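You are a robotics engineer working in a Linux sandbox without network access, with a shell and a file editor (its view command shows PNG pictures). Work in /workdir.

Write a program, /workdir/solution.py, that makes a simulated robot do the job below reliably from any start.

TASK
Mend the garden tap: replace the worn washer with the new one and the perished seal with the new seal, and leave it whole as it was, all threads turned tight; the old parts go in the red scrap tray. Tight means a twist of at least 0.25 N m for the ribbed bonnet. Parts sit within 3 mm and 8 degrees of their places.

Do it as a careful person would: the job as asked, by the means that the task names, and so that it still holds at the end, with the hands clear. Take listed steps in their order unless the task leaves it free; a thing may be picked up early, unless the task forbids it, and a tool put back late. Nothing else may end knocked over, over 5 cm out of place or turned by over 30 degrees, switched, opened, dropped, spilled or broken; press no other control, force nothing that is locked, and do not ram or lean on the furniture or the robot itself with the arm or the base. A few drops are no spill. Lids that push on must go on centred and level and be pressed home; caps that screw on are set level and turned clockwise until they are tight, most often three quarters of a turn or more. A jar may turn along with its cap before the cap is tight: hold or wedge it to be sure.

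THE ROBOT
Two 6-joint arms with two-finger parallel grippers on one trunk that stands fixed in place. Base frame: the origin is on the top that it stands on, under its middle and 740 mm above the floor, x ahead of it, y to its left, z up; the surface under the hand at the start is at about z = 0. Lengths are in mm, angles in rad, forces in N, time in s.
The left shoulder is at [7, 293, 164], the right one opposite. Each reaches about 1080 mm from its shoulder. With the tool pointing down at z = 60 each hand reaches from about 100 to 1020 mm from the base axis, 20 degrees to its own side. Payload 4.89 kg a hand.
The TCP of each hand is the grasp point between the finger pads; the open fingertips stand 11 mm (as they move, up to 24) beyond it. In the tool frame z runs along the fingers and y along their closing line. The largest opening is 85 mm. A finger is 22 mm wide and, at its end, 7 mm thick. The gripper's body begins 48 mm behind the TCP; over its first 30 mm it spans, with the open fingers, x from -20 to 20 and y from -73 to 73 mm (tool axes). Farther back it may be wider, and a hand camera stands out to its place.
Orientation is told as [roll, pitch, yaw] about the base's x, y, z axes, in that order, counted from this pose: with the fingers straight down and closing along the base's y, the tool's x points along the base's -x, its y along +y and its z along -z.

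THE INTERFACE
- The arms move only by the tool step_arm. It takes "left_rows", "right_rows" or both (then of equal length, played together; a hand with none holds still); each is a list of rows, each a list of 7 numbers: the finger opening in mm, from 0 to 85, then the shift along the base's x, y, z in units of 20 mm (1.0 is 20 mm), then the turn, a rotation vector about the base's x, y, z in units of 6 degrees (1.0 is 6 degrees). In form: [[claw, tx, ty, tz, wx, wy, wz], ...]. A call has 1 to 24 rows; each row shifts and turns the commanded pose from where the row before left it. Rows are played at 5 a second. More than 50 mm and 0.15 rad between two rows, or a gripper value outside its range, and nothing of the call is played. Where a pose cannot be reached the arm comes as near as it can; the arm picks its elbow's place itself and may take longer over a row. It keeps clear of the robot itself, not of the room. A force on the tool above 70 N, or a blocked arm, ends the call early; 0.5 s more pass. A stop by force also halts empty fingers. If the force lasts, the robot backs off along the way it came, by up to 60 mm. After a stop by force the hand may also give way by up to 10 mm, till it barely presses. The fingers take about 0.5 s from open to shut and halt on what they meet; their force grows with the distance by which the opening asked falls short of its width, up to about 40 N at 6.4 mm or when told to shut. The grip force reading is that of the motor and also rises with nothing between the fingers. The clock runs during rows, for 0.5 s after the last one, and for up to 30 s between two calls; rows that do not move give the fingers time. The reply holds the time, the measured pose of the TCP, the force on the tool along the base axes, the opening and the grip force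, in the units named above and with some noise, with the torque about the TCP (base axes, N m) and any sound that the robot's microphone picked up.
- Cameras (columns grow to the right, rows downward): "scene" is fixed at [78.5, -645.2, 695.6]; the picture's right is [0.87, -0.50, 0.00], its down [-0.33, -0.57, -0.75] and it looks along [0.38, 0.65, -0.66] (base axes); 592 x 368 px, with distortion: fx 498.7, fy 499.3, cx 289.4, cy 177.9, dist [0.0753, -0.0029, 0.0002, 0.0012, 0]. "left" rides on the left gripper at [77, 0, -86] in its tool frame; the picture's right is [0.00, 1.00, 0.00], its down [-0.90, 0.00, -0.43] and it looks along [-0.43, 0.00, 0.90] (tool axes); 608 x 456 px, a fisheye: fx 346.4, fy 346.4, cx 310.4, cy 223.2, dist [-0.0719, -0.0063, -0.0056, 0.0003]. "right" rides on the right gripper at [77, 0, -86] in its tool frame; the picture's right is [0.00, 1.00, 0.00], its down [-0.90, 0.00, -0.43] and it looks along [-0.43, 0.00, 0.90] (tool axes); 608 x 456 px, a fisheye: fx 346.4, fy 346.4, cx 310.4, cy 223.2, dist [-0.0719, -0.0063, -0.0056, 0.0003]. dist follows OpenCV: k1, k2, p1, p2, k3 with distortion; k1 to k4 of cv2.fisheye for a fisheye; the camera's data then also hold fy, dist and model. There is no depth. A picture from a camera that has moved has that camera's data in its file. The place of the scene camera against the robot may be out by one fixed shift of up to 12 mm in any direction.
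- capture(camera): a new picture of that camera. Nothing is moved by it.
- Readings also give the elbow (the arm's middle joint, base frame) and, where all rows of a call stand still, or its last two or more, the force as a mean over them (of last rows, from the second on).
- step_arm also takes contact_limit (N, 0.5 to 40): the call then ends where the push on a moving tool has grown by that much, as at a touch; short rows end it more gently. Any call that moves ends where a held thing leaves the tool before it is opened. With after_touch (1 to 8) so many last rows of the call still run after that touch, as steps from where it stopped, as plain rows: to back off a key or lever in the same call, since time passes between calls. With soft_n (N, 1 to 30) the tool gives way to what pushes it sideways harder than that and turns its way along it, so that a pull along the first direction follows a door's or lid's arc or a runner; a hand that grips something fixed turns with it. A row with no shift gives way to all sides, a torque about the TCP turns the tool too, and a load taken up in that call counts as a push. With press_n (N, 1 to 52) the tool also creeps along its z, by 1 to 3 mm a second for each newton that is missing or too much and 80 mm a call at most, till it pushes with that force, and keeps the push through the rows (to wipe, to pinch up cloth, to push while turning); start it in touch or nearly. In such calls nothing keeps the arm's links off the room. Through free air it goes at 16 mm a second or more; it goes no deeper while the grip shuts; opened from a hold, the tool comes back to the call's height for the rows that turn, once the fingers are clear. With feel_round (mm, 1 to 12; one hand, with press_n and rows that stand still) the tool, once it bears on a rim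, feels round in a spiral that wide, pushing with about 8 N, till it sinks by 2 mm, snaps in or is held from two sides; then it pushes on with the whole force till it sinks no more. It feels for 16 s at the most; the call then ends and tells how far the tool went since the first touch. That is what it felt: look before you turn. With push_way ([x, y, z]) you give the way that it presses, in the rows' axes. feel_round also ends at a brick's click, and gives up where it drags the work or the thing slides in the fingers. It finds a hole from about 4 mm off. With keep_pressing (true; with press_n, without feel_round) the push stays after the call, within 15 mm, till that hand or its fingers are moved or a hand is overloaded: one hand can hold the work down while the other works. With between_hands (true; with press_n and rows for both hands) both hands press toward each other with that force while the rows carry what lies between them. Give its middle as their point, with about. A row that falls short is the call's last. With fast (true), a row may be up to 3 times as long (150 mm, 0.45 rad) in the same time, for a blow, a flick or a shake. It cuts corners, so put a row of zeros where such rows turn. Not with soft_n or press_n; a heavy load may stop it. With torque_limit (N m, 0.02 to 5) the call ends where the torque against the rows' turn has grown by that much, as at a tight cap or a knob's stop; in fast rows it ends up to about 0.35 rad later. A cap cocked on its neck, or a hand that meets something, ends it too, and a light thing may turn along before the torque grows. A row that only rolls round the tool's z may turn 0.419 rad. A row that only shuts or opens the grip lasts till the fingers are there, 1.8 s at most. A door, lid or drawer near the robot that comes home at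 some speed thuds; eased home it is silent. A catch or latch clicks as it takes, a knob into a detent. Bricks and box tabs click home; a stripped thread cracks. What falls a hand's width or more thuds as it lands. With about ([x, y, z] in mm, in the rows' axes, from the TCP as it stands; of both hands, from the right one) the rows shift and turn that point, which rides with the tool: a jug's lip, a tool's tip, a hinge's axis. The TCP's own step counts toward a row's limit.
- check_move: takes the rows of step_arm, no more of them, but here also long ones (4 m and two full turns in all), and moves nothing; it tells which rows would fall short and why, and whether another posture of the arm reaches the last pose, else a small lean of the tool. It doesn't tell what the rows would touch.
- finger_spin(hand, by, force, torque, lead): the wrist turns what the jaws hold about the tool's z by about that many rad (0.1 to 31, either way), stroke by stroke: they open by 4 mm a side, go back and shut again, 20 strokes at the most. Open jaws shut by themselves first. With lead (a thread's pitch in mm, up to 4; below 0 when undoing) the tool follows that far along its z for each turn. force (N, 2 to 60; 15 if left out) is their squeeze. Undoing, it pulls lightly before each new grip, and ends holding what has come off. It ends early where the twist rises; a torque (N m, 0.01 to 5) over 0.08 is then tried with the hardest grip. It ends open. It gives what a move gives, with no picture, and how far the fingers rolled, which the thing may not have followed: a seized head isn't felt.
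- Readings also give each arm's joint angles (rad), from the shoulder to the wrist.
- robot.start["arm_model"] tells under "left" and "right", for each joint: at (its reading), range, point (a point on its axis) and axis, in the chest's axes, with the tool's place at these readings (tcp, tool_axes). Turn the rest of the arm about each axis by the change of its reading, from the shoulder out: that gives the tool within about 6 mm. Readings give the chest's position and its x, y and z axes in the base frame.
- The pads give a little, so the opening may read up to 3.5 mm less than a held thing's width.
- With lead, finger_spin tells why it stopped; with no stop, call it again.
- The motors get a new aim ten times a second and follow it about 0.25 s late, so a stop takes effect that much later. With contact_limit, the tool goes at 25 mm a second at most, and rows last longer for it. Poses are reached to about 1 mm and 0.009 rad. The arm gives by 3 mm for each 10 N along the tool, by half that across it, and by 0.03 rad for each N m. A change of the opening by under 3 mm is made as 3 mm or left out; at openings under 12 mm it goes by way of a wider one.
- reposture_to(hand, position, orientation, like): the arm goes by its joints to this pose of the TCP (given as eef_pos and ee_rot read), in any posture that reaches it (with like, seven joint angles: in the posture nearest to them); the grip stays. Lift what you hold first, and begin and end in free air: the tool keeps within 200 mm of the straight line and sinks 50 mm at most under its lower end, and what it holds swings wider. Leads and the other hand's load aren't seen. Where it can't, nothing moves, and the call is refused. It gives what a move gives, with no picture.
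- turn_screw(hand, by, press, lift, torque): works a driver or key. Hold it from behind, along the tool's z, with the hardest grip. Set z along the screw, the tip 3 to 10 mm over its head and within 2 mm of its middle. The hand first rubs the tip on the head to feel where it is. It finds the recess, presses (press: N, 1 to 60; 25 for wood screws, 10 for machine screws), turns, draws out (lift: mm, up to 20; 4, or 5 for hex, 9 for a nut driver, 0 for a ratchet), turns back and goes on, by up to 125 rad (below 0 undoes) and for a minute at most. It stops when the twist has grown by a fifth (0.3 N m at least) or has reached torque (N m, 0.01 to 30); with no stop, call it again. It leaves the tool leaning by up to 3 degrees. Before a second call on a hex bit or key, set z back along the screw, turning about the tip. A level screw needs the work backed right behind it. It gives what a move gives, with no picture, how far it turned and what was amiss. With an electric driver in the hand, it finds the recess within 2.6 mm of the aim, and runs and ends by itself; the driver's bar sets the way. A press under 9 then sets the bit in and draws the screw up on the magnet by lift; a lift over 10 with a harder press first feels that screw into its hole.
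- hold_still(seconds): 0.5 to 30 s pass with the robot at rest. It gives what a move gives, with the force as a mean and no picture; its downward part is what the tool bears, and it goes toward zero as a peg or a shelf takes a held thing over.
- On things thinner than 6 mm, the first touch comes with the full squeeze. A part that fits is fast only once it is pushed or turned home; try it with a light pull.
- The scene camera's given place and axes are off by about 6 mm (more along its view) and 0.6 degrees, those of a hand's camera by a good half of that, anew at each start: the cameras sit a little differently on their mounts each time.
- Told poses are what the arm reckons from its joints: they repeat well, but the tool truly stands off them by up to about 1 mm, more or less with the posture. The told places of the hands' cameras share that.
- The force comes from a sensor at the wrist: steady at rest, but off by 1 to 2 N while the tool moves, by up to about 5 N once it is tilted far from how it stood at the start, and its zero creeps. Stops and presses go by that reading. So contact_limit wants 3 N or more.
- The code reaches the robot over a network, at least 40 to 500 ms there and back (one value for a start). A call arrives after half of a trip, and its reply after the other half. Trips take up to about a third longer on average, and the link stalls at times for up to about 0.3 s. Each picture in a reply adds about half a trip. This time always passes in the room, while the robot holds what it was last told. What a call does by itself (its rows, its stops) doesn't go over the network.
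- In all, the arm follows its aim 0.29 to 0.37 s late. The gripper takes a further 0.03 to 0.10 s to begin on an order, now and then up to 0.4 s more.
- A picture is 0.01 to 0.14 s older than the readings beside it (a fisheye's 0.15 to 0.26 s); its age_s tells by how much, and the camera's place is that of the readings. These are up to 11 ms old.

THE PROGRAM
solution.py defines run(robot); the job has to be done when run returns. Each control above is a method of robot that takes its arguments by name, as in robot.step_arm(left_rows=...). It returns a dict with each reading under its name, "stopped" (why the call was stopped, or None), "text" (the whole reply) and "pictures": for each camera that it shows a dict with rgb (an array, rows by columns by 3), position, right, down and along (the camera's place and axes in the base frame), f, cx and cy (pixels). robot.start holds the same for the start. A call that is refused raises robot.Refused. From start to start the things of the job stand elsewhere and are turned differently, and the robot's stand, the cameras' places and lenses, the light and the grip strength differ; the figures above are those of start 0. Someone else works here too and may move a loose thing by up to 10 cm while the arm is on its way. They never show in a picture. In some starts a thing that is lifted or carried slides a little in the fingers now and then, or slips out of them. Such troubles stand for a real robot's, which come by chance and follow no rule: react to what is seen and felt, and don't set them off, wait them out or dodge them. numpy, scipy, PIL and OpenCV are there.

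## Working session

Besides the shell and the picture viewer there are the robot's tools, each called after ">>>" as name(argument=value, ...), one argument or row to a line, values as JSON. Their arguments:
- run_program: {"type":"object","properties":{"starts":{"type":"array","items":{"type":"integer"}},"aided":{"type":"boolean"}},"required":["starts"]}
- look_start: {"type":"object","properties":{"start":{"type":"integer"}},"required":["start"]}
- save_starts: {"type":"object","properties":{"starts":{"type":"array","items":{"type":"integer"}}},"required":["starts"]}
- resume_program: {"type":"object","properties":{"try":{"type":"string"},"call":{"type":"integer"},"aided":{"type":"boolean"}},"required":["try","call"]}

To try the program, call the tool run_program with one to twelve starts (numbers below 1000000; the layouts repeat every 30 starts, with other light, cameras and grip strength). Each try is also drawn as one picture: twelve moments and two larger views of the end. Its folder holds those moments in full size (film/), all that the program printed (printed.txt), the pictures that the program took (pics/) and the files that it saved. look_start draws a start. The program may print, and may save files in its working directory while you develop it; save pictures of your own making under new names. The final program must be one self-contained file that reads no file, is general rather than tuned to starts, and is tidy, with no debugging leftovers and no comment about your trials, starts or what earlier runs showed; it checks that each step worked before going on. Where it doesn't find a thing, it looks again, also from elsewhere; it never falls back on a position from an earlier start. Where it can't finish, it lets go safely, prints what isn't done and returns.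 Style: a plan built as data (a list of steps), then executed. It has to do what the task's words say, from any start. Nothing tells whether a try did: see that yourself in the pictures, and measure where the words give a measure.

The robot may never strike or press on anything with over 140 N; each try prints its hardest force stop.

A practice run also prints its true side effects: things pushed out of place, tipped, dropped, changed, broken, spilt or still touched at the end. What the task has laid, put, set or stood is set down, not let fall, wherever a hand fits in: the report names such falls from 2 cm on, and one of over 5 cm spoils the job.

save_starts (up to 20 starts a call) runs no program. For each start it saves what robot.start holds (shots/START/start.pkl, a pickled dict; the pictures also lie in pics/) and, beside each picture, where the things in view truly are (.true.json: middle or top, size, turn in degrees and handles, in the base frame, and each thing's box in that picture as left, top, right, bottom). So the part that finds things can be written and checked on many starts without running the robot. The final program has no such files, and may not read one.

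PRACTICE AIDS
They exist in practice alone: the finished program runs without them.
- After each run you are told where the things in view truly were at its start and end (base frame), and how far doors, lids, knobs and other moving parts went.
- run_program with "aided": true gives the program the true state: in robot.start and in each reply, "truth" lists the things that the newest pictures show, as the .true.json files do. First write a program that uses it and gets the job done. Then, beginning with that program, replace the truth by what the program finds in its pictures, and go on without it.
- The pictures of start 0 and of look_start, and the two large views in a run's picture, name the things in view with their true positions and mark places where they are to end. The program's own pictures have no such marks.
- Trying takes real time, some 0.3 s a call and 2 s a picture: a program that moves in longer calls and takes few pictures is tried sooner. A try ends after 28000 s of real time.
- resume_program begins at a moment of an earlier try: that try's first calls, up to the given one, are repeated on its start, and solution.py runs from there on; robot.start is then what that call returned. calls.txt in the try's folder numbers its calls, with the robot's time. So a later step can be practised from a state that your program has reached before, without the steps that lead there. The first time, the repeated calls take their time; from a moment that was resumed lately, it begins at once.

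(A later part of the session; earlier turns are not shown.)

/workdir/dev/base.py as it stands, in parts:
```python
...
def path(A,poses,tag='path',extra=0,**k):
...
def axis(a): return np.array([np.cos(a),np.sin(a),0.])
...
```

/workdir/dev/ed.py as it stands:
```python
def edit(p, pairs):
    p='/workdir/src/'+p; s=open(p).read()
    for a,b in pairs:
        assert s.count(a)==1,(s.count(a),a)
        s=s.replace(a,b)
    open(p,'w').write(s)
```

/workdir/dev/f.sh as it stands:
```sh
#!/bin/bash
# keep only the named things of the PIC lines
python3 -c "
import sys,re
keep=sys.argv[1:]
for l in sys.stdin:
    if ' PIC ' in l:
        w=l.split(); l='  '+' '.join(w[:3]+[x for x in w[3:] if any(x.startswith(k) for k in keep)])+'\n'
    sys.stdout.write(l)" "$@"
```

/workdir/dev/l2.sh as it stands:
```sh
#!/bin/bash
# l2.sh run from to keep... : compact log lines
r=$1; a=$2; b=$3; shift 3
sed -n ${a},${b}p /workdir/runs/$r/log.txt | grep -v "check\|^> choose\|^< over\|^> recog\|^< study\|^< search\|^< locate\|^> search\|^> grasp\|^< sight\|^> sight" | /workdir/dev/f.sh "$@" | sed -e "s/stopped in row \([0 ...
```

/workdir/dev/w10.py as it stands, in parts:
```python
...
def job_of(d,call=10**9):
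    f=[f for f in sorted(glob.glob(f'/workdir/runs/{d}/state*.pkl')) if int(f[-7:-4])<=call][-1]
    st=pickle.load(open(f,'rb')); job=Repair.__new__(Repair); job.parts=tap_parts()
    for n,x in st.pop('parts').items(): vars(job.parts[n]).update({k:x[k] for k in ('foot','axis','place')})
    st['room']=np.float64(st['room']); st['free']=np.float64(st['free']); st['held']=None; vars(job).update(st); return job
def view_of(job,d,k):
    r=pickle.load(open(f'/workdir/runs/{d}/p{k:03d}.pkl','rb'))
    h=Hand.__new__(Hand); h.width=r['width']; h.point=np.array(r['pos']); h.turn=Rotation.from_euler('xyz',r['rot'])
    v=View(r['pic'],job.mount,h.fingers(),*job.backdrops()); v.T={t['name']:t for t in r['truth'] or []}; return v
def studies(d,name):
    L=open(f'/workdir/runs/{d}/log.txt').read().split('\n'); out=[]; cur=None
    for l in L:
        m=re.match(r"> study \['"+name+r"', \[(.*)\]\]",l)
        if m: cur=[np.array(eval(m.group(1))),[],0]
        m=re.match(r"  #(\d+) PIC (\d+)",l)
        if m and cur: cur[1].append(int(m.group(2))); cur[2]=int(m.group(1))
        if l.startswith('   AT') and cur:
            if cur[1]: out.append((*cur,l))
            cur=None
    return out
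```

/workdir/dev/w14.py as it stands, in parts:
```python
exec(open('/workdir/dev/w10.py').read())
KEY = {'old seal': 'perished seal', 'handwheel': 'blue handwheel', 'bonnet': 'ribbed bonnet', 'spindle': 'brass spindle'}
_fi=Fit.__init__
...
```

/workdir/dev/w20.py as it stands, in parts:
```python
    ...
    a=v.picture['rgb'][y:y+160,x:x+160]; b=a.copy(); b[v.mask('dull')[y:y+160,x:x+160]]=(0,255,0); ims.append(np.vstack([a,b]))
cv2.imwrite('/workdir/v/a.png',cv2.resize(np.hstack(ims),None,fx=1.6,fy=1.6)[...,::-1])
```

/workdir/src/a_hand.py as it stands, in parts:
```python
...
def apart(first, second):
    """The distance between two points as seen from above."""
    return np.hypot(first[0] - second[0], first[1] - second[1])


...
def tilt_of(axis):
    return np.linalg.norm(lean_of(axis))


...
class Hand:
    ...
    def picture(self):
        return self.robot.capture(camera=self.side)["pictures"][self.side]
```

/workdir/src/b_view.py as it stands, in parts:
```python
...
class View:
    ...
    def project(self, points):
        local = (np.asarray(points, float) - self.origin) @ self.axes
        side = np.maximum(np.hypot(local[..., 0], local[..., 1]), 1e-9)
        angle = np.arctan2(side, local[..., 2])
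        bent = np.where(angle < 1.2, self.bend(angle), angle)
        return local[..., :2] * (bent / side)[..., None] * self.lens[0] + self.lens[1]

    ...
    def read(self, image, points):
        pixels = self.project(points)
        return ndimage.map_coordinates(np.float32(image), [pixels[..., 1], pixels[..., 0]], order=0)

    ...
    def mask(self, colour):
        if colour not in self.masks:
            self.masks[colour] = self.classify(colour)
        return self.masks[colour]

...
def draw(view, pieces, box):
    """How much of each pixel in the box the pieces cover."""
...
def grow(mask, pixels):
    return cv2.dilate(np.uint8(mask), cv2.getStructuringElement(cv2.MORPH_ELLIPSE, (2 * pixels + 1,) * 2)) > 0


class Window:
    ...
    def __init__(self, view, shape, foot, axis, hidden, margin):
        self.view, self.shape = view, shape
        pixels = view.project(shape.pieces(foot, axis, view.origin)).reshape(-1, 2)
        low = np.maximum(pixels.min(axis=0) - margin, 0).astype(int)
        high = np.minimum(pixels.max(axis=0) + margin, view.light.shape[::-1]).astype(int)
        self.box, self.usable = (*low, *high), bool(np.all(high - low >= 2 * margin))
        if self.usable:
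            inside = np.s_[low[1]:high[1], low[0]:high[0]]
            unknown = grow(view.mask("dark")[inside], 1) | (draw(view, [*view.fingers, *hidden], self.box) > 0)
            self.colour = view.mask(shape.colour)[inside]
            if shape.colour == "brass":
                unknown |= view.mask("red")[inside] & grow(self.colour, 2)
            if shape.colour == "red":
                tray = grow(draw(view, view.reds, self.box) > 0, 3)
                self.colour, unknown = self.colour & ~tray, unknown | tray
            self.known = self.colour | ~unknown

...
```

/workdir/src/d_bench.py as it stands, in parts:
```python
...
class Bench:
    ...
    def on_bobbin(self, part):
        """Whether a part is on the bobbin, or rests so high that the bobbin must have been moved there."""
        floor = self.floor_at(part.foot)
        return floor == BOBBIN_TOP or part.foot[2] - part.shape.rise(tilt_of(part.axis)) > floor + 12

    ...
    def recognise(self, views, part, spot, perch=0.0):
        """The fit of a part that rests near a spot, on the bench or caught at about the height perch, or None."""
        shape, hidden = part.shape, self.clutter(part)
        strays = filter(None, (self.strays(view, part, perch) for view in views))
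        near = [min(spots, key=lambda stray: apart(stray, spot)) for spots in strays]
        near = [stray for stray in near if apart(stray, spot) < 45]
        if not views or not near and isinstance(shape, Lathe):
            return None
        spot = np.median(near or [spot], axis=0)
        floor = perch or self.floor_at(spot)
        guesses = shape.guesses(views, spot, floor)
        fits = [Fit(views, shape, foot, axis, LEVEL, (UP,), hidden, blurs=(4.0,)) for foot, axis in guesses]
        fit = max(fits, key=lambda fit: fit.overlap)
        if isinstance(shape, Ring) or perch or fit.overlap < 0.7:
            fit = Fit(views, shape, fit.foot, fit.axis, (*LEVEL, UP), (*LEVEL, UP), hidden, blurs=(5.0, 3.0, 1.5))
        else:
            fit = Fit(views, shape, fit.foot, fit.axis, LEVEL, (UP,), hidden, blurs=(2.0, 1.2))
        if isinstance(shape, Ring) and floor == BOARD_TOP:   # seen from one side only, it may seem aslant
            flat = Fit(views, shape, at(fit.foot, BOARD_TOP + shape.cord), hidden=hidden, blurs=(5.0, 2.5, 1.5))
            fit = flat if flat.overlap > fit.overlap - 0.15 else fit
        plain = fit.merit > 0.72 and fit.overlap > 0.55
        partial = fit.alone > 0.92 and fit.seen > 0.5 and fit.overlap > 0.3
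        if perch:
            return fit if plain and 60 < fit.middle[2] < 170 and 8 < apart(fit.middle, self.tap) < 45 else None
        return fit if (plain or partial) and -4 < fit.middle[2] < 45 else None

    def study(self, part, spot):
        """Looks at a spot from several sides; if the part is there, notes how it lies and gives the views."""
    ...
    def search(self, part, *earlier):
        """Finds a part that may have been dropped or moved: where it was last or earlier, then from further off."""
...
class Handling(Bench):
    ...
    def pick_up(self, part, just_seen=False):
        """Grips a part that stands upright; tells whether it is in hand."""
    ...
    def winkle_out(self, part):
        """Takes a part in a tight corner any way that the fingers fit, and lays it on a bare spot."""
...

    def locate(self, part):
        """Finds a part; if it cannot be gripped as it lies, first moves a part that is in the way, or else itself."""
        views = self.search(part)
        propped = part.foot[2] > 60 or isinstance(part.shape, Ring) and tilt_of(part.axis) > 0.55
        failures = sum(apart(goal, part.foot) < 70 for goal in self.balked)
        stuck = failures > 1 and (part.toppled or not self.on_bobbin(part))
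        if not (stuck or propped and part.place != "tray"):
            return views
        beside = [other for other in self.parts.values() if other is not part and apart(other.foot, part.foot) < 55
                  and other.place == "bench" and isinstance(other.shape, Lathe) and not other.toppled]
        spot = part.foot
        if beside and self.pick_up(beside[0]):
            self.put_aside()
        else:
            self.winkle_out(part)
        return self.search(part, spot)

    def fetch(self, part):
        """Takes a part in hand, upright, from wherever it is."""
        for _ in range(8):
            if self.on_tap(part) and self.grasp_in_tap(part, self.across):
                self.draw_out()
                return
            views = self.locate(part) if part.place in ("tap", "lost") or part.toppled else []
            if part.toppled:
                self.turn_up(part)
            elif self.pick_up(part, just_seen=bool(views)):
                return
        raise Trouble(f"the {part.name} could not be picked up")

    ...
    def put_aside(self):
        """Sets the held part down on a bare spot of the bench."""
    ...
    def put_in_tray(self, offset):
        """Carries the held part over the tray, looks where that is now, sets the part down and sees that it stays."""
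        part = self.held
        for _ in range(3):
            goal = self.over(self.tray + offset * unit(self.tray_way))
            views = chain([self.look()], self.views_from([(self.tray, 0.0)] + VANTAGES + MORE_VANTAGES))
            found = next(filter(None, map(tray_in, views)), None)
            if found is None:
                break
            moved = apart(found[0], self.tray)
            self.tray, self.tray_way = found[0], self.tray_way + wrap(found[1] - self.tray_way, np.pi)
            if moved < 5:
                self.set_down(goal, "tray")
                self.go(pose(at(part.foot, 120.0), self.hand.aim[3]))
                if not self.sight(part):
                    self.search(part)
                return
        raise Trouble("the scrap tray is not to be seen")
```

```bash
cd /workdir; dev/l2.sh 080_start436 1 200 perseal | grep -v "^  #[0-9]* step[0-9]* t.* w 69.9\|w 70" | cut -c1-135 | head -110
```

```text
> scrap_old_seal [] 
> on_neck ['old seal'] 
  #1 step5 t288 [168.6,-49.8,165.1] [0.002,-0.002,0.002] F [0.1,-0.3,0.4] Tz -0.03 w 45.9  
  #2 PIC 1 perseal[171,-39,95]/57
  #3 step6 t290 [168.7,-49.8,165.0] [0.0,0.005,-1.573] F [0.3,-1.0,0.1] Tz -0.02 w 45.9  
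  #4 PIC 2 perseal[171,-39,95]/57
< on_neck False
   AT old seal lost [169.07 -49.85  98.  ] tilt 0 way 0 [sc 0.72 al 0.84 seen 0.41 ov 0.51]
> locate ['old seal'] 
> study ['old seal',[169.07,-49.85,98.0]] 
  #7 PIC 3 perseal[171,-39,95]/57
  #10 PIC 4 perseal[171,-39,95]/57
  #13 PIC 5 perseal[171,-39,95]/57
< recognise ('FIT',[172.06,-38.88,96.91],[0.21,0.81,0.55],56.84,0.99,1.0,0.8)
< recognise ('FIT',[172.06,-38.86,96.94],[0.21,0.81,0.55],56.92,0.99,1.0,0.8)
   AT old seal bench [172.06 -38.88  96.91] tilt 57 way 75 [sc 0.99 al 1.00 seen 0.80 ov 0.95]
> winkle_out ['old seal'] 
< choose [169.72,-47.77,127.16,-0.26,0.0,0.0]
  #16 step24 t331 [169.5,-47.0,156.0] [0.002,0.003,-0.117] F [0.2,-0.1,-0.9] Tz -0.02 w 18.0  
  #17 step2 t332 [169.5,-47.7,156.1] [0.002,0.003,-0.251] F [0.4,0.0,-0.6] Tz -0.02 w 18.0  
  #18 step9 t334 [169.2,-47.8,167.2] [0.003,-0.005,-0.26] F [0.1,-0.4,-1.0] Tz -0.01 w 18.0 {cl: 3.0} 
  #19 step14 t338 [169.4,-47.6,127.4] [0.001,-0.005,-0.26] F [0.2,-0.7,0.2] Tz 0.0 w 18.0 {cl: 3.0} 
  #20 step3 t339 [171.9,-46.0,130.3] [0.012,-0.016,-0.258] F [6.8,4.5,5.9] Tz 0.04 w 5.7  
  #21 step8 t340 [170.7,-47.1,134.3] [0.002,-0.007,-0.26] F [-0.8,-4.1,9.9] Tz -0.01 w 0.0 {cl: 10.0} ['TOUCH 3l']
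  #22 step2 t341 [170.7,-47.1,134.3] [0.0,-0.003,-0.26] F [-0.3,-0.9,0.9] Tz -0.01 w 0.0 {cl: 3.0} ['TOUCH 2l']
  #23 step2 t343 [169.8,-47.3,134.2] [0.0,-0.002,-0.26] F [0.5,-0.1,-0.3] Tz -0.01 w 18.0  
  #24 step7 t345 [169.4,-48.2,167.4] [0.002,0.005,-0.251] F [0.4,-0.4,-0.3] Tz -0.01 w 18.0 {cl: 10.0} 
> study ['old seal',[172.06,-38.88,96.91]] 
  #27 PIC 6 perseal[170,-36,95]/52
  #30 PIC 7 perseal[170,-36,95]/52
  #33 PIC 8 perseal[170,-36,95]/52
< recognise ('FIT',[170.91,-36.22,96.93],[0.07,0.78,0.62],51.46,0.99,1.0,0.8)
< recognise ('FIT',[170.9,-36.22,96.9],[0.07,0.78,0.63],51.29,0.99,1.0,0.8)
   AT old seal bench [170.91 -36.22  96.93] tilt 51 way 85 [sc 0.99 al 1.00 seen 0.80 ov 0.95]
> take_by_wall ['old seal'] 
< choose [184.43,-39.84,121.11,1.31,0.0,0.0]
  #35 step15 t378 [184.8,-40.1,155.5] [0.0,-0.004,1.309] F [-0.4,-0.2,0.0] Tz -0.01 w 17.7  
  #36 step9 t380 [184.8,-40.6,171.0] [0.0,0.006,1.311] F [0.2,-0.2,-0.8] Tz -0.01 w 17.7 {cl: 3.0} 
  #37 step14 t383 [184.6,-40.2,134.7] [0.0,0.007,1.311] F [-0.7,-0.8,0.7] Tz 0.01 w 17.7 {cl: 3.0} ['TOUCH 13']
  #38 step16 t384 [184.7,-40.3,134.6] [0.0,0.005,1.311] F [0.6,-0.8,0.4] Tz -0.01 w 17.7 {cl: 3.0} ['TOUCH 2l']
  #39 step1 t385 [184.6,-40.3,134.7] [0.0,0.005,1.311] F [0.0,-1.1,0.0] Tz -0.01 w 17.7  
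  #40 step2 t386 [184.5,-40.4,135.4] [0.0,-0.004,1.311] F [0.1,-0.2,-0.6] Tz 0.0 w 0.0  
  #41 step2 t388 [184.5,-40.4,135.3] [0.0,-0.004,1.311] F [0.6,-0.1,-0.8] Tz 0.0 w 18.0  
< grasp False
  #42 step10 t390 [184.1,-40.6,185.7] [0.0,-0.004,1.311] F [-0.3,0.2,-0.7] Tz 0.0 w 18.0  
< take_by_wall False
> on_neck ['old seal'] 
  #43 step11 t393 [168.0,-50.5,165.6] [0.0,-0.005,-0.007] F [0.1,-0.1,0.6] Tz -0.01 w 45.9  
  #44 PIC 9 perseal[170,-36,95]/52
  #45 step6 t395 [168.3,-50.2,164.6] [0.002,-0.005,-1.572] F [-0.3,-0.4,-0.1] Tz -0.02 w 45.9  
  #46 PIC 10 perseal[170,-36,95]/52
< on_neck False
   AT old seal lost [169.07 -49.85  98.  ] tilt 0 way 0 [sc 0.97 al 1.00 seen 0.92 ov 0.88]
> locate ['old seal'] 
> study ['old seal',[169.07,-49.85,98.0]] 
  #49 PIC 11 perseal[170,-36,95]/52
  #52 PIC 12 perseal[170,-36,95]/52
  #55 PIC 13 perseal[170,-36,95]/52
< recognise ('FIT',[171.07,-35.72,96.84],[0.1,0.77,0.63],50.81,0.99,0.98,0.8)
< recognise ('FIT',[171.05,-35.7,96.82],[0.1,0.77,0.63],50.72,0.99,0.98,0.8)
   AT old seal bench [171.05 -35.7   96.82] tilt 51 way 83 [sc 0.99 al 0.98 seen 0.80 ov 0.94]
> winkle_out ['old seal'] 
< choose [192.76,-45.71,118.0,-0.13,0.09,0.69]
  #58 step24 t430 [216.6,-50.2,155.7] [0.002,0.705,-0.129] F [-1.6,-1.2,1.9] Tz -0.07 w 17.7  
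  #59 step1 t431 [217.9,-49.2,155.5] [0.002,0.698,-0.124] F [-1.6,-1.3,2.0] Tz -0.11 w 17.7  
  #60 step2 t432 [217.9,-49.3,155.4] [0.002,0.7,-0.124] F [-1.8,-1.4,2.2] Tz -0.12 w 17.7  
  #61 step2 t434 [218.8,-48.8,156.4] [0.002,0.7,-0.124] F [-1.2,-0.8,2.0] Tz -0.05 w 17.7  
  #62 step6 t435 [218.8,-48.9,149.1] [0.002,0.7,-0.124] F [-1.3,-1.1,2.6] Tz -0.07 w 17.7 {cl: 3.0} 
  #63 step14 t439 [196.0,-45.8,122.1] [0.002,0.7,-0.124] F [-0.4,-1.5,2.4] Tz -0.04 w 17.7 {cl: 3.0} ['TOUCH 14']
  #64 step1 t440 [196.0,-45.8,123.2] [0.002,0.7,-0.124] F [-1.5,-1.0,1.7] Tz -0.07 w 17.7  
  #65 step3 t441 [196.2,-45.8,123.5] [0.002,0.7,-0.124] F [-1.4,-1.4,1.8] Tz -0.11 w 0.0  
  #66 step1 t442 [196.2,-45.8,123.5] [0.002,0.7,-0.124] F [-1.5,-1.5,1.7] Tz -0.12 w 0.0 {cl: 3.0} 
  #67 step2 t443 [196.2,-45.8,123.5] [0.002,0.7,-0.124] F [-1.6,-1.7,1.8] Tz -0.13 w 18.0  
  #68 step8 t446 [221.5,-49.3,154.1] [0.002,0.7,-0.124] F [-1.7,-1.1,1.2] Tz -0.08 w 18.0 {cl: 10.0} 
> study ['old seal',[171.05,-35.7,96.82]] 
  #69 step1 t447 [221.6,-49.2,155.6] [0.002,0.7,-0.124] F [-2.0,-1.4,2.1] Tz -0.11 w 18.0  
  #72 PIC 14 perseal[230,-15,2]/180
  #75 PIC 15 perseal[230,-15,2]/180
  #78 PIC 16 perseal[230,-15,2]/180
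< recognise ('FIT',[229.68,-15.65,12.2],[0.0,0.0,1.0],0.0,0.75,0.97,0.93)
   AT old seal bench [229.68 -15.65  12.2 ] tilt 0 way 0 [sc 0.30 al 0.94 seen 0.46 ov 0.23]
> take_by_wall ['old seal'] 
< choose [233.31,-29.17,36.38,3.4,0.0,0.0]
  #80 step6 t475 [233.5,-28.8,56.4] [0.0,-0.004,-2.88] F [-0.4,-0.9,0.2] Tz 0.01 w 18.0  
  #81 step17 t479 [233.6,-28.6,24.8] [-0.002,-0.004,-2.88] F [-0.6,-1.1,0.2] Tz 0.0 w 18.0 {cl: 3.0} 
  #82 step2 t481 [233.6,-28.6,24.8] [-0.002,-0.004,-2.882] F [-0.3,-1.0,0.3] Tz 0.0 w 8.4  
< grasp True
  #83 step5 t482 [233.3,-29.4,49.5] [-0.002,-0.004,-2.882] F [0.9,-0.5,-0.6] Tz -0.01 w 8.4  
< take_by_wall True
> put_in_tray [-24.0] 
> over [[189.05,175.99,4.0]] 
< choose [181.34,188.42,16.6,0.52,0.0,-0.0]
  #85 step24 t488 [180.7,189.5,160.6] [-0.002,-0.003,0.52] F [-0.7,-0.6,0.1] Tz 0.0 w 7.5  
  #86 step1 t489 [180.9,189.3,160.7] [0.0,-0.003,0.522] F [-0.6,-0.5,0.2] Tz 0.0 w 7.5  
  #87 PIC 17 perseal[188,177,138]/179
> set_down [[181.34,188.42,16.6,0.52,0.0,-0.0],'tray'] 
  #88 step3 t490 [181.9,188.2,38.5] [-0.002,-0.003,0.522] F [0.2,-1.0,0.0] Tz 0.01 w 0.0  ['stopped in row 3 (right hand): the held thi
  #89 step2 t492 [181.9,188.2,38.3] [-0.002,-0.003,0.522] F [0.4,-1.0,0.1] Tz 0.01 w 0.0  
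  #90 step2 t493 [181.9,188.3,38.3] [-0.002,-0.003,0.522] F [0.6,-0.7,0.3] Tz 0.01 w 18.0  
<! set_down Trouble('the old seal slipped out of the fingers') 
<! put_in_tray Trouble('the old seal slipped out of the fingers') 
<! scrap_old_seal Trouble('the old seal slipped out of the fingers') 
> recover [] 
  #91 step3 t494 [182.0,188.2,156.5] [0.0,-0.003,0.522] F [-0.5,-0.9,0.1] Tz 0.0 w 18.0  
> scrap_old_seal [] 
> locate ['old seal'] 
> study ['old seal',[189.58,175.75,0.0]] 
  #94 PIC 18 perseal[186,169,6]/180
  #97 PIC 19 perseal[186,169,6]/180
  #100 PIC 20 perseal[186,169,6]/180
```

```bash
cd /workdir && dev/l2.sh 081_start436 1 250 perseal | grep -v "^  #[0-9]* step[0-9]* t.* w 69.9\|w 70" | grep -v "^  #[0-9]* step" | cut -c1-135 | head -70
```

```text
> scrap_old_seal [] 
> on_neck ['old seal'] 
  #2 PIC 1 perseal[182,-42,88]/79
  #4 PIC 2 perseal[182,-42,88]/79
< on_neck False
   AT old seal lost [169.07 -49.85  98.  ] tilt 0 way 0 [sc 0.71 al 0.90 seen 0.33 ov 0.50]
> locate ['old seal'] 
> study ['old seal',[169.07,-49.85,98.0]] 
  #7 PIC 3 perseal[182,-42,88]/79
  #10 PIC 4 perseal[182,-42,88]/79
  #13 PIC 5 perseal[182,-42,88]/79
< recognise ('FIT',[183.38,-42.0,90.6],[0.86,0.47,0.18],79.75,0.98,0.99,0.64)
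< recognise ('FIT',[183.57,-42.1,90.53],[0.86,0.47,0.18],79.59,0.98,0.99,0.64)
   AT old seal bench [183.38 -42.    90.6 ] tilt 80 way 29 [sc 0.98 al 0.99 seen 0.64 ov 0.93]
> winkle_out ['old seal'] 
< choose [191.66,-61.81,115.53,-1.07,0.61,0.34]
> study ['old seal',[183.38,-42.0,90.6]] 
  #27 PIC 6 perseal[182,-42,88]/79
  #30 PIC 7 perseal[182,-42,88]/79
  #33 PIC 8 perseal[182,-42,88]/79
< recognise ('FIT',[183.13,-42.07,90.47],[0.86,0.47,0.19],79.09,0.98,1.0,0.63)
   AT old seal bench [183.13 -42.07  90.47] tilt 79 way 29 [sc 0.38 al 0.95 seen 0.46 ov 0.32]
> take_by_wall ['old seal'] 
< choose [179.79,-25.61,113.87,0.79,-0.49,0.49]
< grasp False
< take_by_wall False
> on_neck ['old seal'] 
  #46 PIC 9 perseal[212,-41,10]/154
  #48 PIC 10 perseal[212,-41,10]/154
< on_neck False
   AT old seal lost [169.07 -49.85  98.  ] tilt 0 way 0 [sc 0.00 al 1.00 seen 0.65 ov 0.00]
> locate ['old seal'] 
> study ['old seal',[169.07,-49.85,98.0]] 
  #51 PIC 11 perseal[212,-41,10]/154
  #54 PIC 12 perseal[212,-41,10]/154
  #57 PIC 13 perseal[212,-41,10]/154
< recognise ('FIT',[213.89,-40.63,11.46],[0.42,0.01,0.91],24.82,1.0,1.0,0.91)
   AT old seal bench [213.89 -40.63  11.46] tilt 25 way 1 [sc 0.54 al 1.00 seen 0.31 ov 0.44]
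> winkle_out ['old seal'] 
< choose [222.45,-40.42,25.97,0.03,-0.02,0.7]
> put_aside [] 
< choose [340.0,-224.0,25.51,0.0,0.0,0.0]
  #72 PIC 14 perseal[221,-40,8]/162
> set_down [[340.0,-224.0,25.51,0.0,0.0,0.0],'bench'] 
> release ['bench'] 
> study ['old seal',[339.85,-224.05,0.0]] 
  #81 PIC 15 perseal[221,-40,8]/162
  #84 PIC 16 perseal[221,-40,8]/162
  #87 PIC 17 perseal[221,-40,8]/162
   AT old seal lost [ 339.85 -224.05    0.  ] tilt 0 way 0 [sc 0.00 al 1.00 seen 1.00 ov 0.00]
> study ['old seal',[213.89,-40.63,11.46]] 
  #91 PIC 18 perseal[221,-40,8]/162
  #94 PIC 19 perseal[221,-40,8]/162
  #97 PIC 20 perseal[221,-40,8]/162
< recognise ('FIT',[222.58,-39.69,8.87],[0.3,-0.01,0.95],17.37,1.0,1.0,0.99)
   AT old seal bench [222.58 -39.69   8.87] tilt 17 way -1 [sc 0.25 al 0.95 seen 0.82 ov 0.20]
> take_by_wall ['old seal'] 
< choose [218.96,-26.17,33.05,3.4,0.0,0.0]
< grasp True
< take_by_wall True
> put_in_tray [-24.0] 
> over [[189.05,175.99,4.0]] 
< choose [200.0,190.63,27.23,2.09,-0.3,-0.07]
  #110 PIC 21 perseal[181,183,136]/176
  #113 PIC 22 perseal[197,218,305]/159
> set_down [[200.0,190.63,27.23,2.09,-0.3,-0.07],'tray'] 
> release ['tray'] 
  #120 PIC 23 perseal[182,182,6]/180
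   AT old seal tray [183.66 183.01   6.2 ] tilt 0 way 0 [sc 0.99 al 1.00 seen 1.00 ov 0.83]
STATE after scrap_old_seal call 120
```

```bash
cd /workdir && python - <<'E'
exec(open('/workdir/dev/ed.py').read())
s=open('src/d_bench.py').read()
a=s.index("    def locate(self, part):"); b=s.index("    def fetch(self, part):")
new='''    def locate(self, part, moves=3):
        """Finds a part; if it cannot be gripped as it lies, first moves a part that is in the way, or else itself."""
        views = self.search(part)
        for move in range(moves):
            propped = isinstance(part.shape, Ring) and abs(part.axis[2]) < 0.85 and part.place != "tray"
            failures = sum(apart(goal, part.foot) < 70 for goal in self.balked)
            stuck = not move and failures > 1 and (part.toppled or not self.on_bobbin(part))
            if not (stuck or propped or part.foot[2] > 60):
                break
            beside = [other for other in self.parts.values() if other is not part and other.place == "bench"
                      and isinstance(other.shape, Lathe) and not other.toppled and apart(other.foot, part.foot) < 55]
            spot = part.foot
            if beside and self.pick_up(beside[0]):
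                self.put_aside()
            else:
                self.winkle_out(part)
            views = self.search(part, spot)
        return views

'''.replace(", moves=3","").replace("range(moves)","range(3)")
open('src/d_bench.py','w').write(s[:a]+new+s[b:])
E
cat runs/077_start422/printed.txt | head -4; n=$(grep -n "DROP new washer" runs/077_start422/log.txt | head -1 | cut -d: -f1); dev/l2.sh 077_start422 $n $((n+70)) newwash | grep -v "^  #[0-9]* step"; cat dev/pm.py
```

```text
unscrew the bonnet: the bonnet slipped out of the fingers
lift out the spindle: the spindle slipped out of the fingers
put in the new washer: the new washer slipped out of the fingers
put in the new washer: the new washer is not to be seen
DROP new washer [267.6,-49.4,178.5]
<! offer Trouble('the new washer slipped out of the fingers') 
<! drop_in Trouble('the new washer slipped out of the fingers') 
> recover [] 
> drop_in ['new washer'] 
> fetch ['new washer'] 
< grasp False
< grasp_in_tap False
> locate ['new washer'] 
> study ['new washer',[268.28,-49.36,88.0]] 
  #249 PIC 30 newwash[257,-84,18]/103
  #252 PIC 31 newwash[257,-84,18]/103
  #255 PIC 32 newwash[257,-84,18]/103
   AT new washer lost [268.28 -49.36 104.5 ] tilt 0 way 0 [sc 1.00 al 0.09 seen 0.79 ov 0.55]
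  #258 PIC 33 newwash[257,-84,18]/103
> study ['new washer',[251.5,-84.22,0.0]] 
  #261 PIC 34 newwash[257,-84,18]/103
  #264 PIC 35 newwash[257,-84,18]/103
  #267 PIC 36 newwash[257,-84,18]/103
   AT new washer lost [268.28 -49.36 104.5 ] tilt 0 way 0 [sc 1.00 al 0.56 seen 0.72 ov 0.63]
  #270 PIC 37 newwash[257,-84,18]/103
  #273 PIC 38 newwash[257,-84,18]/103
  #276 PIC 39 newwash[257,-84,18]/103
  #279 PIC 40 newwash[257,-84,18]/103
  #282 PIC 41 newwash[257,-84,18]/103
import sys,cv2,pickle,numpy as np
# pm.py out cols scale [x0 y0 x1 y1] dir:ids ...   (pictures turned by 180 degrees)
a=sys.argv[1:]; out,cols,sc=a[0],int(a[1]),float(a[2]); a=a[3:]; box=None
if ':' not in a[0]: box=list(map(int,a[:4])); a=a[4:]
ims=[]
for spec in a:
    d,ids=spec.split(':')
    for i in ids.split(','):
        for k in (range(int(i.split('-')[0]),int(i.split('-')[1])+1) if '-' in i else [int(i)]):
            try: im=pickle.load(open(f'/workdir/runs/{d}/p{k:03d}.pkl','rb'))['pic']['rgb'][::-1,::-1,::-1]
            except FileNotFoundError: continue
            if box: im=im[box[1]:box[3],box[0]:box[2]]
            im=cv2.resize(np.ascontiguousarray(im),None,fx=sc,fy=sc,interpolation=cv2.INTER_CUBIC if sc>1 else cv2.INTER_AREA)
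            cv2.putText(im,f'{d.split("start")[-1]}:{k}',(3,14),0,0.5,(0,255,255),1); ims.append(im)
while len(ims)%cols: ims.append(np.zeros_like(ims[0]))
cv2.imwrite(out,np.vstack([np.hstack(ims[i:i+cols]) for i in range(0,len(ims),cols)]))
```

```bash
cd /workdir && cat > dev/w21.py <<'E'
exec(open('/workdir/dev/w10.py').read())
KEY = {'old seal': 'perished seal', 'handwheel': 'blue handwheel', 'bonnet': 'ribbed bonnet', 'spindle': 'brass spindle'}
d,name,ids=sys.argv[1:4]; name=name.replace('.',' '); job=job_of(d); part=job.parts[name]; ims=[]; R=int(sys.argv[4]) if len(sys.argv)>4 else 60
for k in eval(ids):
    v=view_of(job,d,k); t=v.T.get(KEY.get(name,name))
    if t: last=t
    c=v.project(np.array(last['centre'])).astype(int); x,y=np.clip(c[0]-R,0,608-2*R),np.clip(c[1]-R,0,456-2*R)
    a=v.picture['rgb'][y:y+2*R,x:x+2*R]; b=a.copy(); b[v.mask(part.shape.colour)[y:y+2*R,x:x+2*R]]=(0,255,0); ims.append(np.vstack([a,b]))
im=np.hstack(ims); s=min(1280/im.shape[1],2.5)
cv2.imwrite('/workdir/v/a.png',cv2.resize(im,None,fx=s,fy=s,interpolation=cv2.INTER_CUBIC)[...,::-1])
E
python dev/w21.py 077_start422 new.washer "range(30,37)"; python dev/w14.py new.washer:077_start422:8
```

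```text
miss 422 new washer 30 off  36 sc 1.00 al 0.09 seen 0.79 ov 0.55 err [ 6.8 13.4 32.4] z 18 tilt 130/103 2s
miss 422 new washer 34 off   6 sc 1.00 al 0.56 seen 0.72 ov 0.63 err [0.8 1.7 6.7] z 18 tilt 126/103 2s
miss 422 new washer 49 off  36 sc 1.00 al 0.23 seen 0.79 ov 0.62 err [ 7.5 11.9 34.9] z 18 tilt 136/103 2s
miss 422 new washer 53 off   5 sc 1.00 al 0.55 seen 0.72 ov 0.62 err [0.7 1.5 6.8] z 18 tilt 126/103 2s
miss 422 new washer 65 off  36 sc 1.00 al 0.15 seen 0.81 ov 0.60 err [ 7.5 12.3 33.1] z 18 tilt 139/103 2s
miss 422 new washer 71 off   5 sc 0.99 al 0.56 seen 0.67 ov 0.61 err [0.8 1.7 7.2] z 18 tilt 126/103 2s
```

View /workdir/v/a.png

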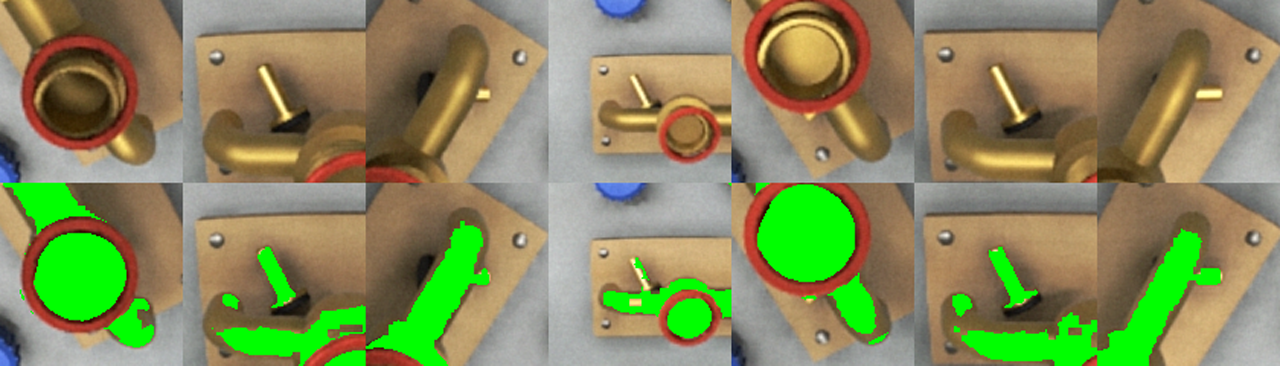

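```bash
cd /workdir && cat > dev/w22.py <<'E'
# study as the program does it: all perches, best overlap
exec(open('/workdir/dev/w10.py').read())
KEY = {'old seal': 'perished seal', 'handwheel': 'blue handwheel', 'bonnet': 'ribbed bonnet', 'spindle': 'brass spindle'}
def one(a):
    d,name,(spot,ks,call,line)=a; key=KEY.get(name,name)
    try: job=job_of(d,call); vs=[view_of(job,d,k) for k in ks]
    except Exception as e: return None
    T={}
    for v in vs: T.update(v.T)
    t=T.get(key)
    if not T: return None
    for n,p in job.parts.items():
        u=T.get(KEY.get(n,n))
        if n!=name and (p.place=='hand' or u and apart(u['centre'],p.foot)>12): p.place='lost'
    part=job.parts[name]; part.place='lost'; job.views_round=lambda *a: vs
    ok=job.study(part,spot); c=np.array(t['centre']) if t else np.array([9e3,0,0]); mid=part.foot+part.axis*part.shape.height/2
    tag='GOOD' if ok and np.linalg.norm(mid-c)<6 else 'FALSE' if ok else 'miss' if apart(spot,c)<=45 and apart(c,job.tap)+abs(c[2]-105)*(c[2]<70)>6 else 'none'
    return f"{tag} {d} {name} {ks[0]} tap {apart(c,job.tap):.0f} z {c[2]:.0f} tilt {t and t['tilt']}"+(f" err {mid-c} tilt {np.degrees(tilt_of(part.axis)):.0f}" if ok else '')
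from multiprocessing import Pool
J=[]
for a in sys.argv[1:]:
    name,pat,n=a.split(':'); name=name.replace('.',' ')
    for d in sorted(glob.glob('/workdir/runs/'+pat)):
        d=os.path.basename(d)
        if os.path.exists(f'/workdir/runs/{d}/log.txt'): J+=[(d,name,s) for s in studies(d,name)[:int(n)]]
cv2.setNumThreads(1)
with Pool(os.cpu_count()) as p: print('\n'.join(filter(None,p.map(one,J,chunksize=1))))
E
nproc; A="new.washer:0[67]*:4 spindle:0[67]*:4 bonnet:0[67]*:4"; time python dev/w22.py $A > v/before.txt; cut -d' ' -f1 v/before.txt | sort | uniq -c
python - <<'E'
exec(open('/workdir/dev/ed.py').read())
edit('b_view.py',[('''            unknown = grow(view.mask("dark")[inside], 1) | (draw(view, [*view.fingers, *hidden], self.box) > 0)
            self.colour = view.mask(shape.colour)[inside]
            if shape.colour == "brass":
''','''            behind = draw(view, hidden, self.box) > 0
            unknown = grow(view.mask("dark")[inside], 1) | behind | (draw(view, view.fingers, self.box) > 0)
            self.colour = view.mask(shape.colour)[inside]
            if shape.colour == "brass":
                self.colour = self.colour & ~behind
''')])
E
time python dev/w22.py $A > v/after.txt; cut -d' ' -f1 v/after.txt | sort | uniq -c; paste -d'|' v/before.txt v/after.txt | awk -F'|' '{split($1,a," "); split($2,b," "); if (a[1]!=b[1] || a[1]=="miss" || a[1]=="FALSE") print $1 " => " b[1], substr($2, index($2,"err"))}' | cut -c1-170
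```

```text
2
      6 FALSE
    116 GOOD
      3 miss
     63 none
      6 FALSE
    118 GOOD
      2 miss
     62 none
FALSE 060_start213 new washer 53 tap 76 z 16 tilt 108 err [130.2  78.6   5.4] tilt 7 => FALSE err [130.2  78.6   5.4] tilt 7
none 060_start224 new washer 124 tap 282 z 8 tilt 103 => FALSE err [-146.7  218.5    6.8] tilt 109
FALSE 062_start269 new washer 52 tap 55 z 15 tilt 114 err [ 2.1  0.3 -7.7] tilt 102 => FALSE err [ 2.1  0.4 -7.7] tilt 102
GOOD 062_start269 new washer 55 tap 55 z 15 tilt 114 err [ 1.  -0.4  1.3] tilt 117 => FALSE err [-0.   0.2 -7.7] tilt 102
miss 077_start422 new washer 30 tap 36 z 18 tilt 103 => miss miss 077_start422 new washer 30 tap 36 z 18 tilt 103
miss 077_start422 new washer 34 tap 36 z 18 tilt 103 => GOOD err [ 2.4  1.4 -0.7] tilt 102
miss 077_start422 new washer 49 tap 36 z 18 tilt 103 => miss miss 077_start422 new washer 49 tap 36 z 18 tilt 103
FALSE 077_start447 new washer 30 tap 40 z 16 tilt 59 err [5.1 0.7 5.4] tilt 26 => GOOD err [0.3 0.8 1.3] tilt 102
FALSE 077_start447 new washer 33 tap 40 z 16 tilt 60 err [ 9.5 -0.4 10.5] tilt 0 => FALSE err [ 9.5 -0.4 10.5] tilt 0
FALSE 063_start278 spindle 39 tap 92 z 18 tilt 97 err [ 2.1  1.8 -8.5] tilt 122 => FALSE err [ 2.1  2.4 -9.3] tilt 125
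FALSE 063_start278 spindle 42 tap 92 z 18 tilt 97 err [ 2.4  1.6 -9.8] tilt 123 => GOOD err [ 1.3  0.2 -1.7] tilt 110
real	3m21.504s
user	6m15.750s
sys	0m2.702s

real	3m9.025s
user	6m1.548s
sys	0m1.936s
```

```bash
cd /workdir && python - <<'E'
s=open('dev/w22.py').read()
s=s.replace("    ok=job.study(part,spot);","    F=[]; rec=job.recognise\n    def r2(*a): F.append(rec(*a)); return F[-1]\n    job.recognise=r2\n    ok=job.study(part,spot); f=max(filter(None,F),key=lambda f:f.overlap,default=None);")
s=s.replace("""tilt_of(part.axis)):.0f}" if ok""","""tilt_of(part.axis)):.0f} sc {f.score:.2f} al {f.alone:.2f} seen {f.seen:.2f} ov {f.overlap:.2f}" if ok""")
open('dev/w22.py','w').write(s)
E
time python dev/w22.py new.washer:0[67]*:4 spindle:0[67]*:4 bonnet:0[67]*:3 > v/after.txt;  grep FALSE v/after.txt | cut -c1-170; grep GOOD v/after.txt | awk '{print $(NF-2), $0}' | sort -n | head -8 | cut -c1-170
```

```text
FALSE 060_start213 new washer 53 tap 76 z 16 tilt 108 err [130.2  78.6   5.4] tilt 7 sc 0.98 al 0.84 seen 1.00 ov 0.72
FALSE 060_start224 new washer 124 tap 282 z 8 tilt 103 err [-146.7  218.5    6.8] tilt 109 sc 0.65 al 0.94 seen 0.68 ov 0.49
FALSE 062_start269 new washer 52 tap 55 z 15 tilt 114 err [ 2.1  0.4 -7.7] tilt 102 sc 0.97 al 0.97 seen 0.46 ov 0.77
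FALSE 062_start269 new washer 55 tap 55 z 15 tilt 114 err [-0.   0.2 -7.7] tilt 102 sc 0.95 al 0.89 seen 0.41 ov 0.76
FALSE 077_start447 new washer 33 tap 40 z 16 tilt 60 err [ 9.5 -0.4 10.5] tilt 0 sc 0.87 al 0.91 seen 0.79 ov 0.74
FALSE 063_start278 spindle 39 tap 92 z 18 tilt 97 err [ 2.1  2.4 -9.3] tilt 125 sc 0.89 al 0.96 seen 0.84 ov 0.72
0.23 GOOD 077_start422 new washer 34 tap 36 z 18 tilt 103 err [ 2.4  1.4 -0.7] tilt 102 sc 0.98 al 1.00 seen 0.23 ov 0.84
0.35 GOOD 062_start269 new washer 58 tap 57 z 12 tilt 126 err [ 0.6 -1.  -4.7] tilt 102 sc 0.97 al 0.97 seen 0.35 ov 0.83
0.57 GOOD 063_start290 bonnet 12 tap 27 z 144 tilt 73 err [-0.5  0.1  1.9] tilt 76 sc 0.94 al 0.99 seen 0.57 ov 0.88
0.67 GOOD 072_start401 new washer 39 tap 96 z 8 tilt 103 err [ 0.  -0.8 -0.7] tilt 102 sc 1.00 al 1.00 seen 0.67 ov 0.96
0.68 GOOD 060_start213 new washer 65 tap 76 z 16 tilt 108 err [ 1.2 -0.5  1.3] tilt 102 sc 0.89 al 1.00 seen 0.68 ov 0.72
0.68 GOOD 072_start401 new washer 42 tap 92 z 8 tilt 103 err [ 0.3 -1.3 -0.7] tilt 102 sc 0.99 al 1.00 seen 0.68 ov 0.93
0.69 GOOD 072_start407 new washer 43 tap 81 z 7 tilt 103 err [0.  0.3 0.3] tilt 102 sc 0.99 al 1.00 seen 0.69 ov 0.86
0.69 GOOD 077_start441 new washer 34 tap 284 z 8 tilt 103 err [ 1.3  0.6 -0.7] tilt 102 sc 1.00 al 1.00 seen 0.69 ov 0.91
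real	3m9.710s
user	6m2.228s
sys	0m1.281s
```

```bash
cd /workdir && time python dev/w22.py old.seal:0[678]*:2 new.seal:07[1-7]*:4 > v/rings.txt; cut -d' ' -f1 v/rings.txt | sort | uniq -c; grep "FALSE\|miss" v/rings.txt | cut -c1-170; grep GOOD v/rings.txt | awk '{print $(NF-2), $0}' | sort -n | head -6 | cut -c1-170
```

```text
      2 FALSE
     48 GOOD
     12 none
FALSE 060_start234 old seal 34 tap 16 z 88 tilt 79 err [ 23.4  69.8 -81. ] tilt 51 sc 0.82 al 0.95 seen 0.25 ov 0.60
FALSE 072_start399 old seal 20 tap 106 z 2 tilt 0 err [-88.4  50.   30.7] tilt 84 sc 0.85 al 0.91 seen 0.21 ov 0.63
0.37 GOOD 072_start393 old seal 51 tap 33 z 12 tilt 180 err [ 0.6 -0.   0.2] tilt 0 sc 0.97 al 0.94 seen 0.37 ov 0.72
0.65 GOOD 077_start436 old seal 22 tap 15 z 88 tilt 79 err [1.4 0.2 2.2] tilt 79 sc 0.98 al 1.00 seen 0.65 ov 0.95
0.65 GOOD 077_start436 old seal 25 tap 15 z 88 tilt 79 err [1.4 0.  2.5] tilt 79 sc 0.99 al 1.00 seen 0.65 ov 0.94
0.70 GOOD 062_start256 old seal 26 tap 99 z 2 tilt 0 err [-0.9  0.8  0.2] tilt 1 sc 0.95 al 1.00 seen 0.70 ov 0.86
0.72 GOOD 060_start234 old seal 27 tap 16 z 88 tilt 79 err [0.3 0.1 2.7] tilt 79 sc 0.97 al 1.00 seen 0.72 ov 0.92
0.84 GOOD 062_start255 old seal 44 tap 16 z 94 tilt 53 err [0.2 0.2 2.4] tilt 51 sc 0.99 al 0.99 seen 0.84 ov 0.95
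real	4m37.311s
user	8m51.032s
sys	0m5.134s
```

```bash
cd /workdir && python - <<'E'
exec(open('/workdir/dev/ed.py').read())
edit('d_bench.py',[("plain = fit.merit > 0.72 and fit.overlap > 0.55\n","plain = fit.merit > 0.72 and fit.overlap > (0.55 if fit.seen > 0.35 else 0.7)\n")])
E
n=$(grep -n "DROP spindle" runs/077_start427/log.txt | head -1 | cut -d: -f1); dev/l2.sh 077_start427 $n $((n+150)) spindle tray | grep -v "^  #[0-9]* step.* w 69\|^  #[0-9]* step.* w 70\|recognise" | cut -c1-125 | head -64
```

```text
DROP spindle [203.5,-29.0,202.6]
  #408 step2 t761 [203.5,-28.9,202.6] [-0.003,-0.007,-1.314] F [-0.8,-0.1,0.0] Tz 0.0 w 0.0  
  #409 step2 t762 [203.5,-28.9,202.6] [-0.003,-0.007,-1.314] F [-0.8,-0.1,0.1] Tz 0.0 w 32.1  
<! offer Trouble('the spindle slipped out of the fingers') 
<! drop_in Trouble('the spindle slipped out of the fingers') 
> recover [] 
  #410 step1 t763 [203.5,-28.9,202.6] [-0.003,-0.007,-1.314] F [-0.7,-0.4,0.2] Tz 0.0 w 32.1  
> drop_in ['spindle'] 
> fetch ['spindle'] 
  #411 step1 t765 [203.5,-28.9,202.6] [-0.003,-0.007,-1.314] F [-0.7,-0.4,0.2] Tz -0.01 w 32.1  
  #412 step4 t766 [218.4,-49.8,187.2] [0.0,0.002,-1.571] F [-1.2,-0.4,0.3] Tz 0.01 w 32.1  
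  #413 step10 t770 [218.5,-49.6,150.4] [0.0,0.002,-1.571] F [-1.2,-0.9,0.1] Tz 0.0 w 32.1 {cl: 5.0} 
  #414 step2 t771 [218.4,-49.7,150.2] [-0.002,-0.005,-1.571] F [-1.1,-0.9,0.3] Tz 0.01 w 0.0  
  #415 step2 t773 [218.4,-49.7,150.2] [-0.002,-0.005,-1.571] F [-1.2,-0.9,0.2] Tz 0.01 w 32.1  
< grasp False
< grasp_in_tap False
> locate ['spindle'] 
> study ['spindle',[218.31,-50.07,94.5]] 
  #416 step2 t774 [218.1,-50.0,202.5] [0.0,-0.003,-1.571] F [-1.0,-0.6,-0.5] Tz -0.01 w 32.1  
  #419 PIC 65 spindle[182,199,8]/97 tray[243,197,11]
  #422 PIC 66 tray[243,197,11]
  #425 PIC 67 spindle[182,199,8]/97 tray[243,197,11]
   AT spindle lost [218.31 -50.07 124.75] tilt 0 way 0 [sc 0.98 al 1.00 seen 1.00 ov 0.91]
  #427 step24 t790 [218.7,-50.3,329.3] [0.0,-0.003,-0.003] F [-0.6,-0.5,0.3] Tz -0.02 w 84.8  
  #428 PIC 68 spindle[182,199,8]/97 tray[243,197,11]
> study ['spindle',[181.66,200.87,0.0]] 
  #431 PIC 69 spindle[182,199,8]/97 tray[243,197,11]
  #435 PIC 70 spindle[182,199,8]/97 tray[243,197,11]
   AT spindle bench [182.73 198.7    8.67] tilt 95 way -83 [sc 0.97 al 0.98 seen 0.96 ov 0.89]
> turn_up ['spindle'] 
< choose [182.95,196.97,27.93,1.7,0.0,0.0]
  #438 step12 t806 [183.4,196.9,168.9] [0.0,0.001,1.7] F [-1.0,-0.6,0.4] Tz 0.01 w 32.1  
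  #439 step2 t807 [182.2,197.3,168.7] [0.0,0.002,1.691] F [-1.0,-0.7,0.2] Tz 0.0 w 32.1  
  #440 step2 t809 [183.3,196.9,168.8] [0.0,0.002,1.691] F [-1.0,-0.5,0.4] Tz 0.01 w 32.1  
  #441 step24 t815 [183.2,196.8,85.3] [0.0,0.002,1.691] F [-0.9,-0.7,0.5] Tz 0.01 w 32.1 {cl: 3.0} 
  #442 step24 t820 [183.2,197.1,49.5] [0.0,0.002,1.691] F [-0.6,0.2,0.0] Tz 0.01 w 32.1 {cl: 3.0} 
  #443 step14 t822 [183.3,197.1,45.2] [0.0,0.002,1.691] F [-0.8,-0.7,0.6] Tz 0.0 w 32.1 {cl: 3.0} ['TOUCH 5l']
  #444 step1 t824 [183.2,197.0,46.8] [0.0,0.002,1.691] F [-1.2,-0.4,0.0] Tz 0.0 w 32.1  
  #445 step2 t825 [183.2,197.0,46.9] [0.0,0.002,1.691] F [-1.0,-0.6,-0.1] Tz 0.0 w 0.0  
  #446 step2 t827 [183.2,197.0,46.8] [0.0,0.002,1.691] F [-0.9,-0.4,0.0] Tz 0.0 w 32.1  
< grasp False
> locate ['spindle'] 
> study ['spindle',[178.99,228.59,11.37]] 
  #447 step3 t828 [183.1,196.9,168.6] [0.0,0.002,1.691] F [-0.8,-0.5,0.2] Tz -0.02 w 32.1  
  #450 PIC 71 spindle[182,199,8]/97 tray[243,197,11]
   AT spindle bench [182.68 198.87   8.67] tilt 95 way -83 [sc 0.98 al 0.98 seen 0.95 ov 0.90]
> turn_up ['spindle'] 
< choose [182.91,197.14,27.93,1.7,0.0,0.0]
  #455 step12 t839 [183.5,196.7,169.3] [-0.002,-0.005,1.698] F [-1.2,0.1,0.2] Tz -0.01 w 32.1  
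  #456 step2 t840 [182.3,197.0,168.2] [-0.002,-0.003,1.7] F [-0.6,-0.4,0.3] Tz 0.0 w 32.1  
  #457 step2 t842 [182.4,197.0,168.2] [-0.002,-0.003,1.7] F [-0.6,-0.4,0.4] Tz -0.01 w 32.1  
  #458 step24 t848 [183.7,197.6,84.8] [0.002,0.004,1.7] F [-0.7,-0.5,0.3] Tz 0.01 w 32.1 {cl: 3.0} 
  #459 step24 t854 [183.7,197.3,48.5] [0.002,0.004,1.7] F [-0.8,-0.9,0.0] Tz 0.01 w 32.1 {cl: 3.0} 
  #460 step14 t855 [183.7,197.6,45.2] [0.0,0.004,1.7] F [-0.7,-0.7,0.7] Tz 0.02 w 32.1 {cl: 3.0} ['TOUCH 5l']
  #461 step1 t857 [183.6,197.3,46.7] [0.002,0.004,1.7] F [-0.7,-1.0,-0.1] Tz 0.01 w 32.1  
  #462 step2 t858 [183.6,197.3,46.8] [0.002,0.004,1.7] F [-1.0,-0.8,0.0] Tz 0.01 w 0.0  
  #463 step2 t860 [183.6,197.3,46.8] [0.002,0.004,1.7] F [-0.9,-0.9,0.1] Tz 0.02 w 32.1  
< grasp False
> locate ['spindle'] 
> study ['spindle',[178.82,228.75,11.37]] 
  #464 step3 t862 [183.3,197.2,169.0] [0.0,0.002,1.7] F [-1.4,-0.4,-0.2] Tz -0.01 w 32.1  
  #467 PIC 72 spindle[182,199,8]/97 tray[243,197,11]
   AT spindle bench [182.52 198.58   8.67] tilt 95 way -83 [sc 0.97 al 0.98 seen 0.96 ov 0.90]
> winkle_out ['spindle'] 
```

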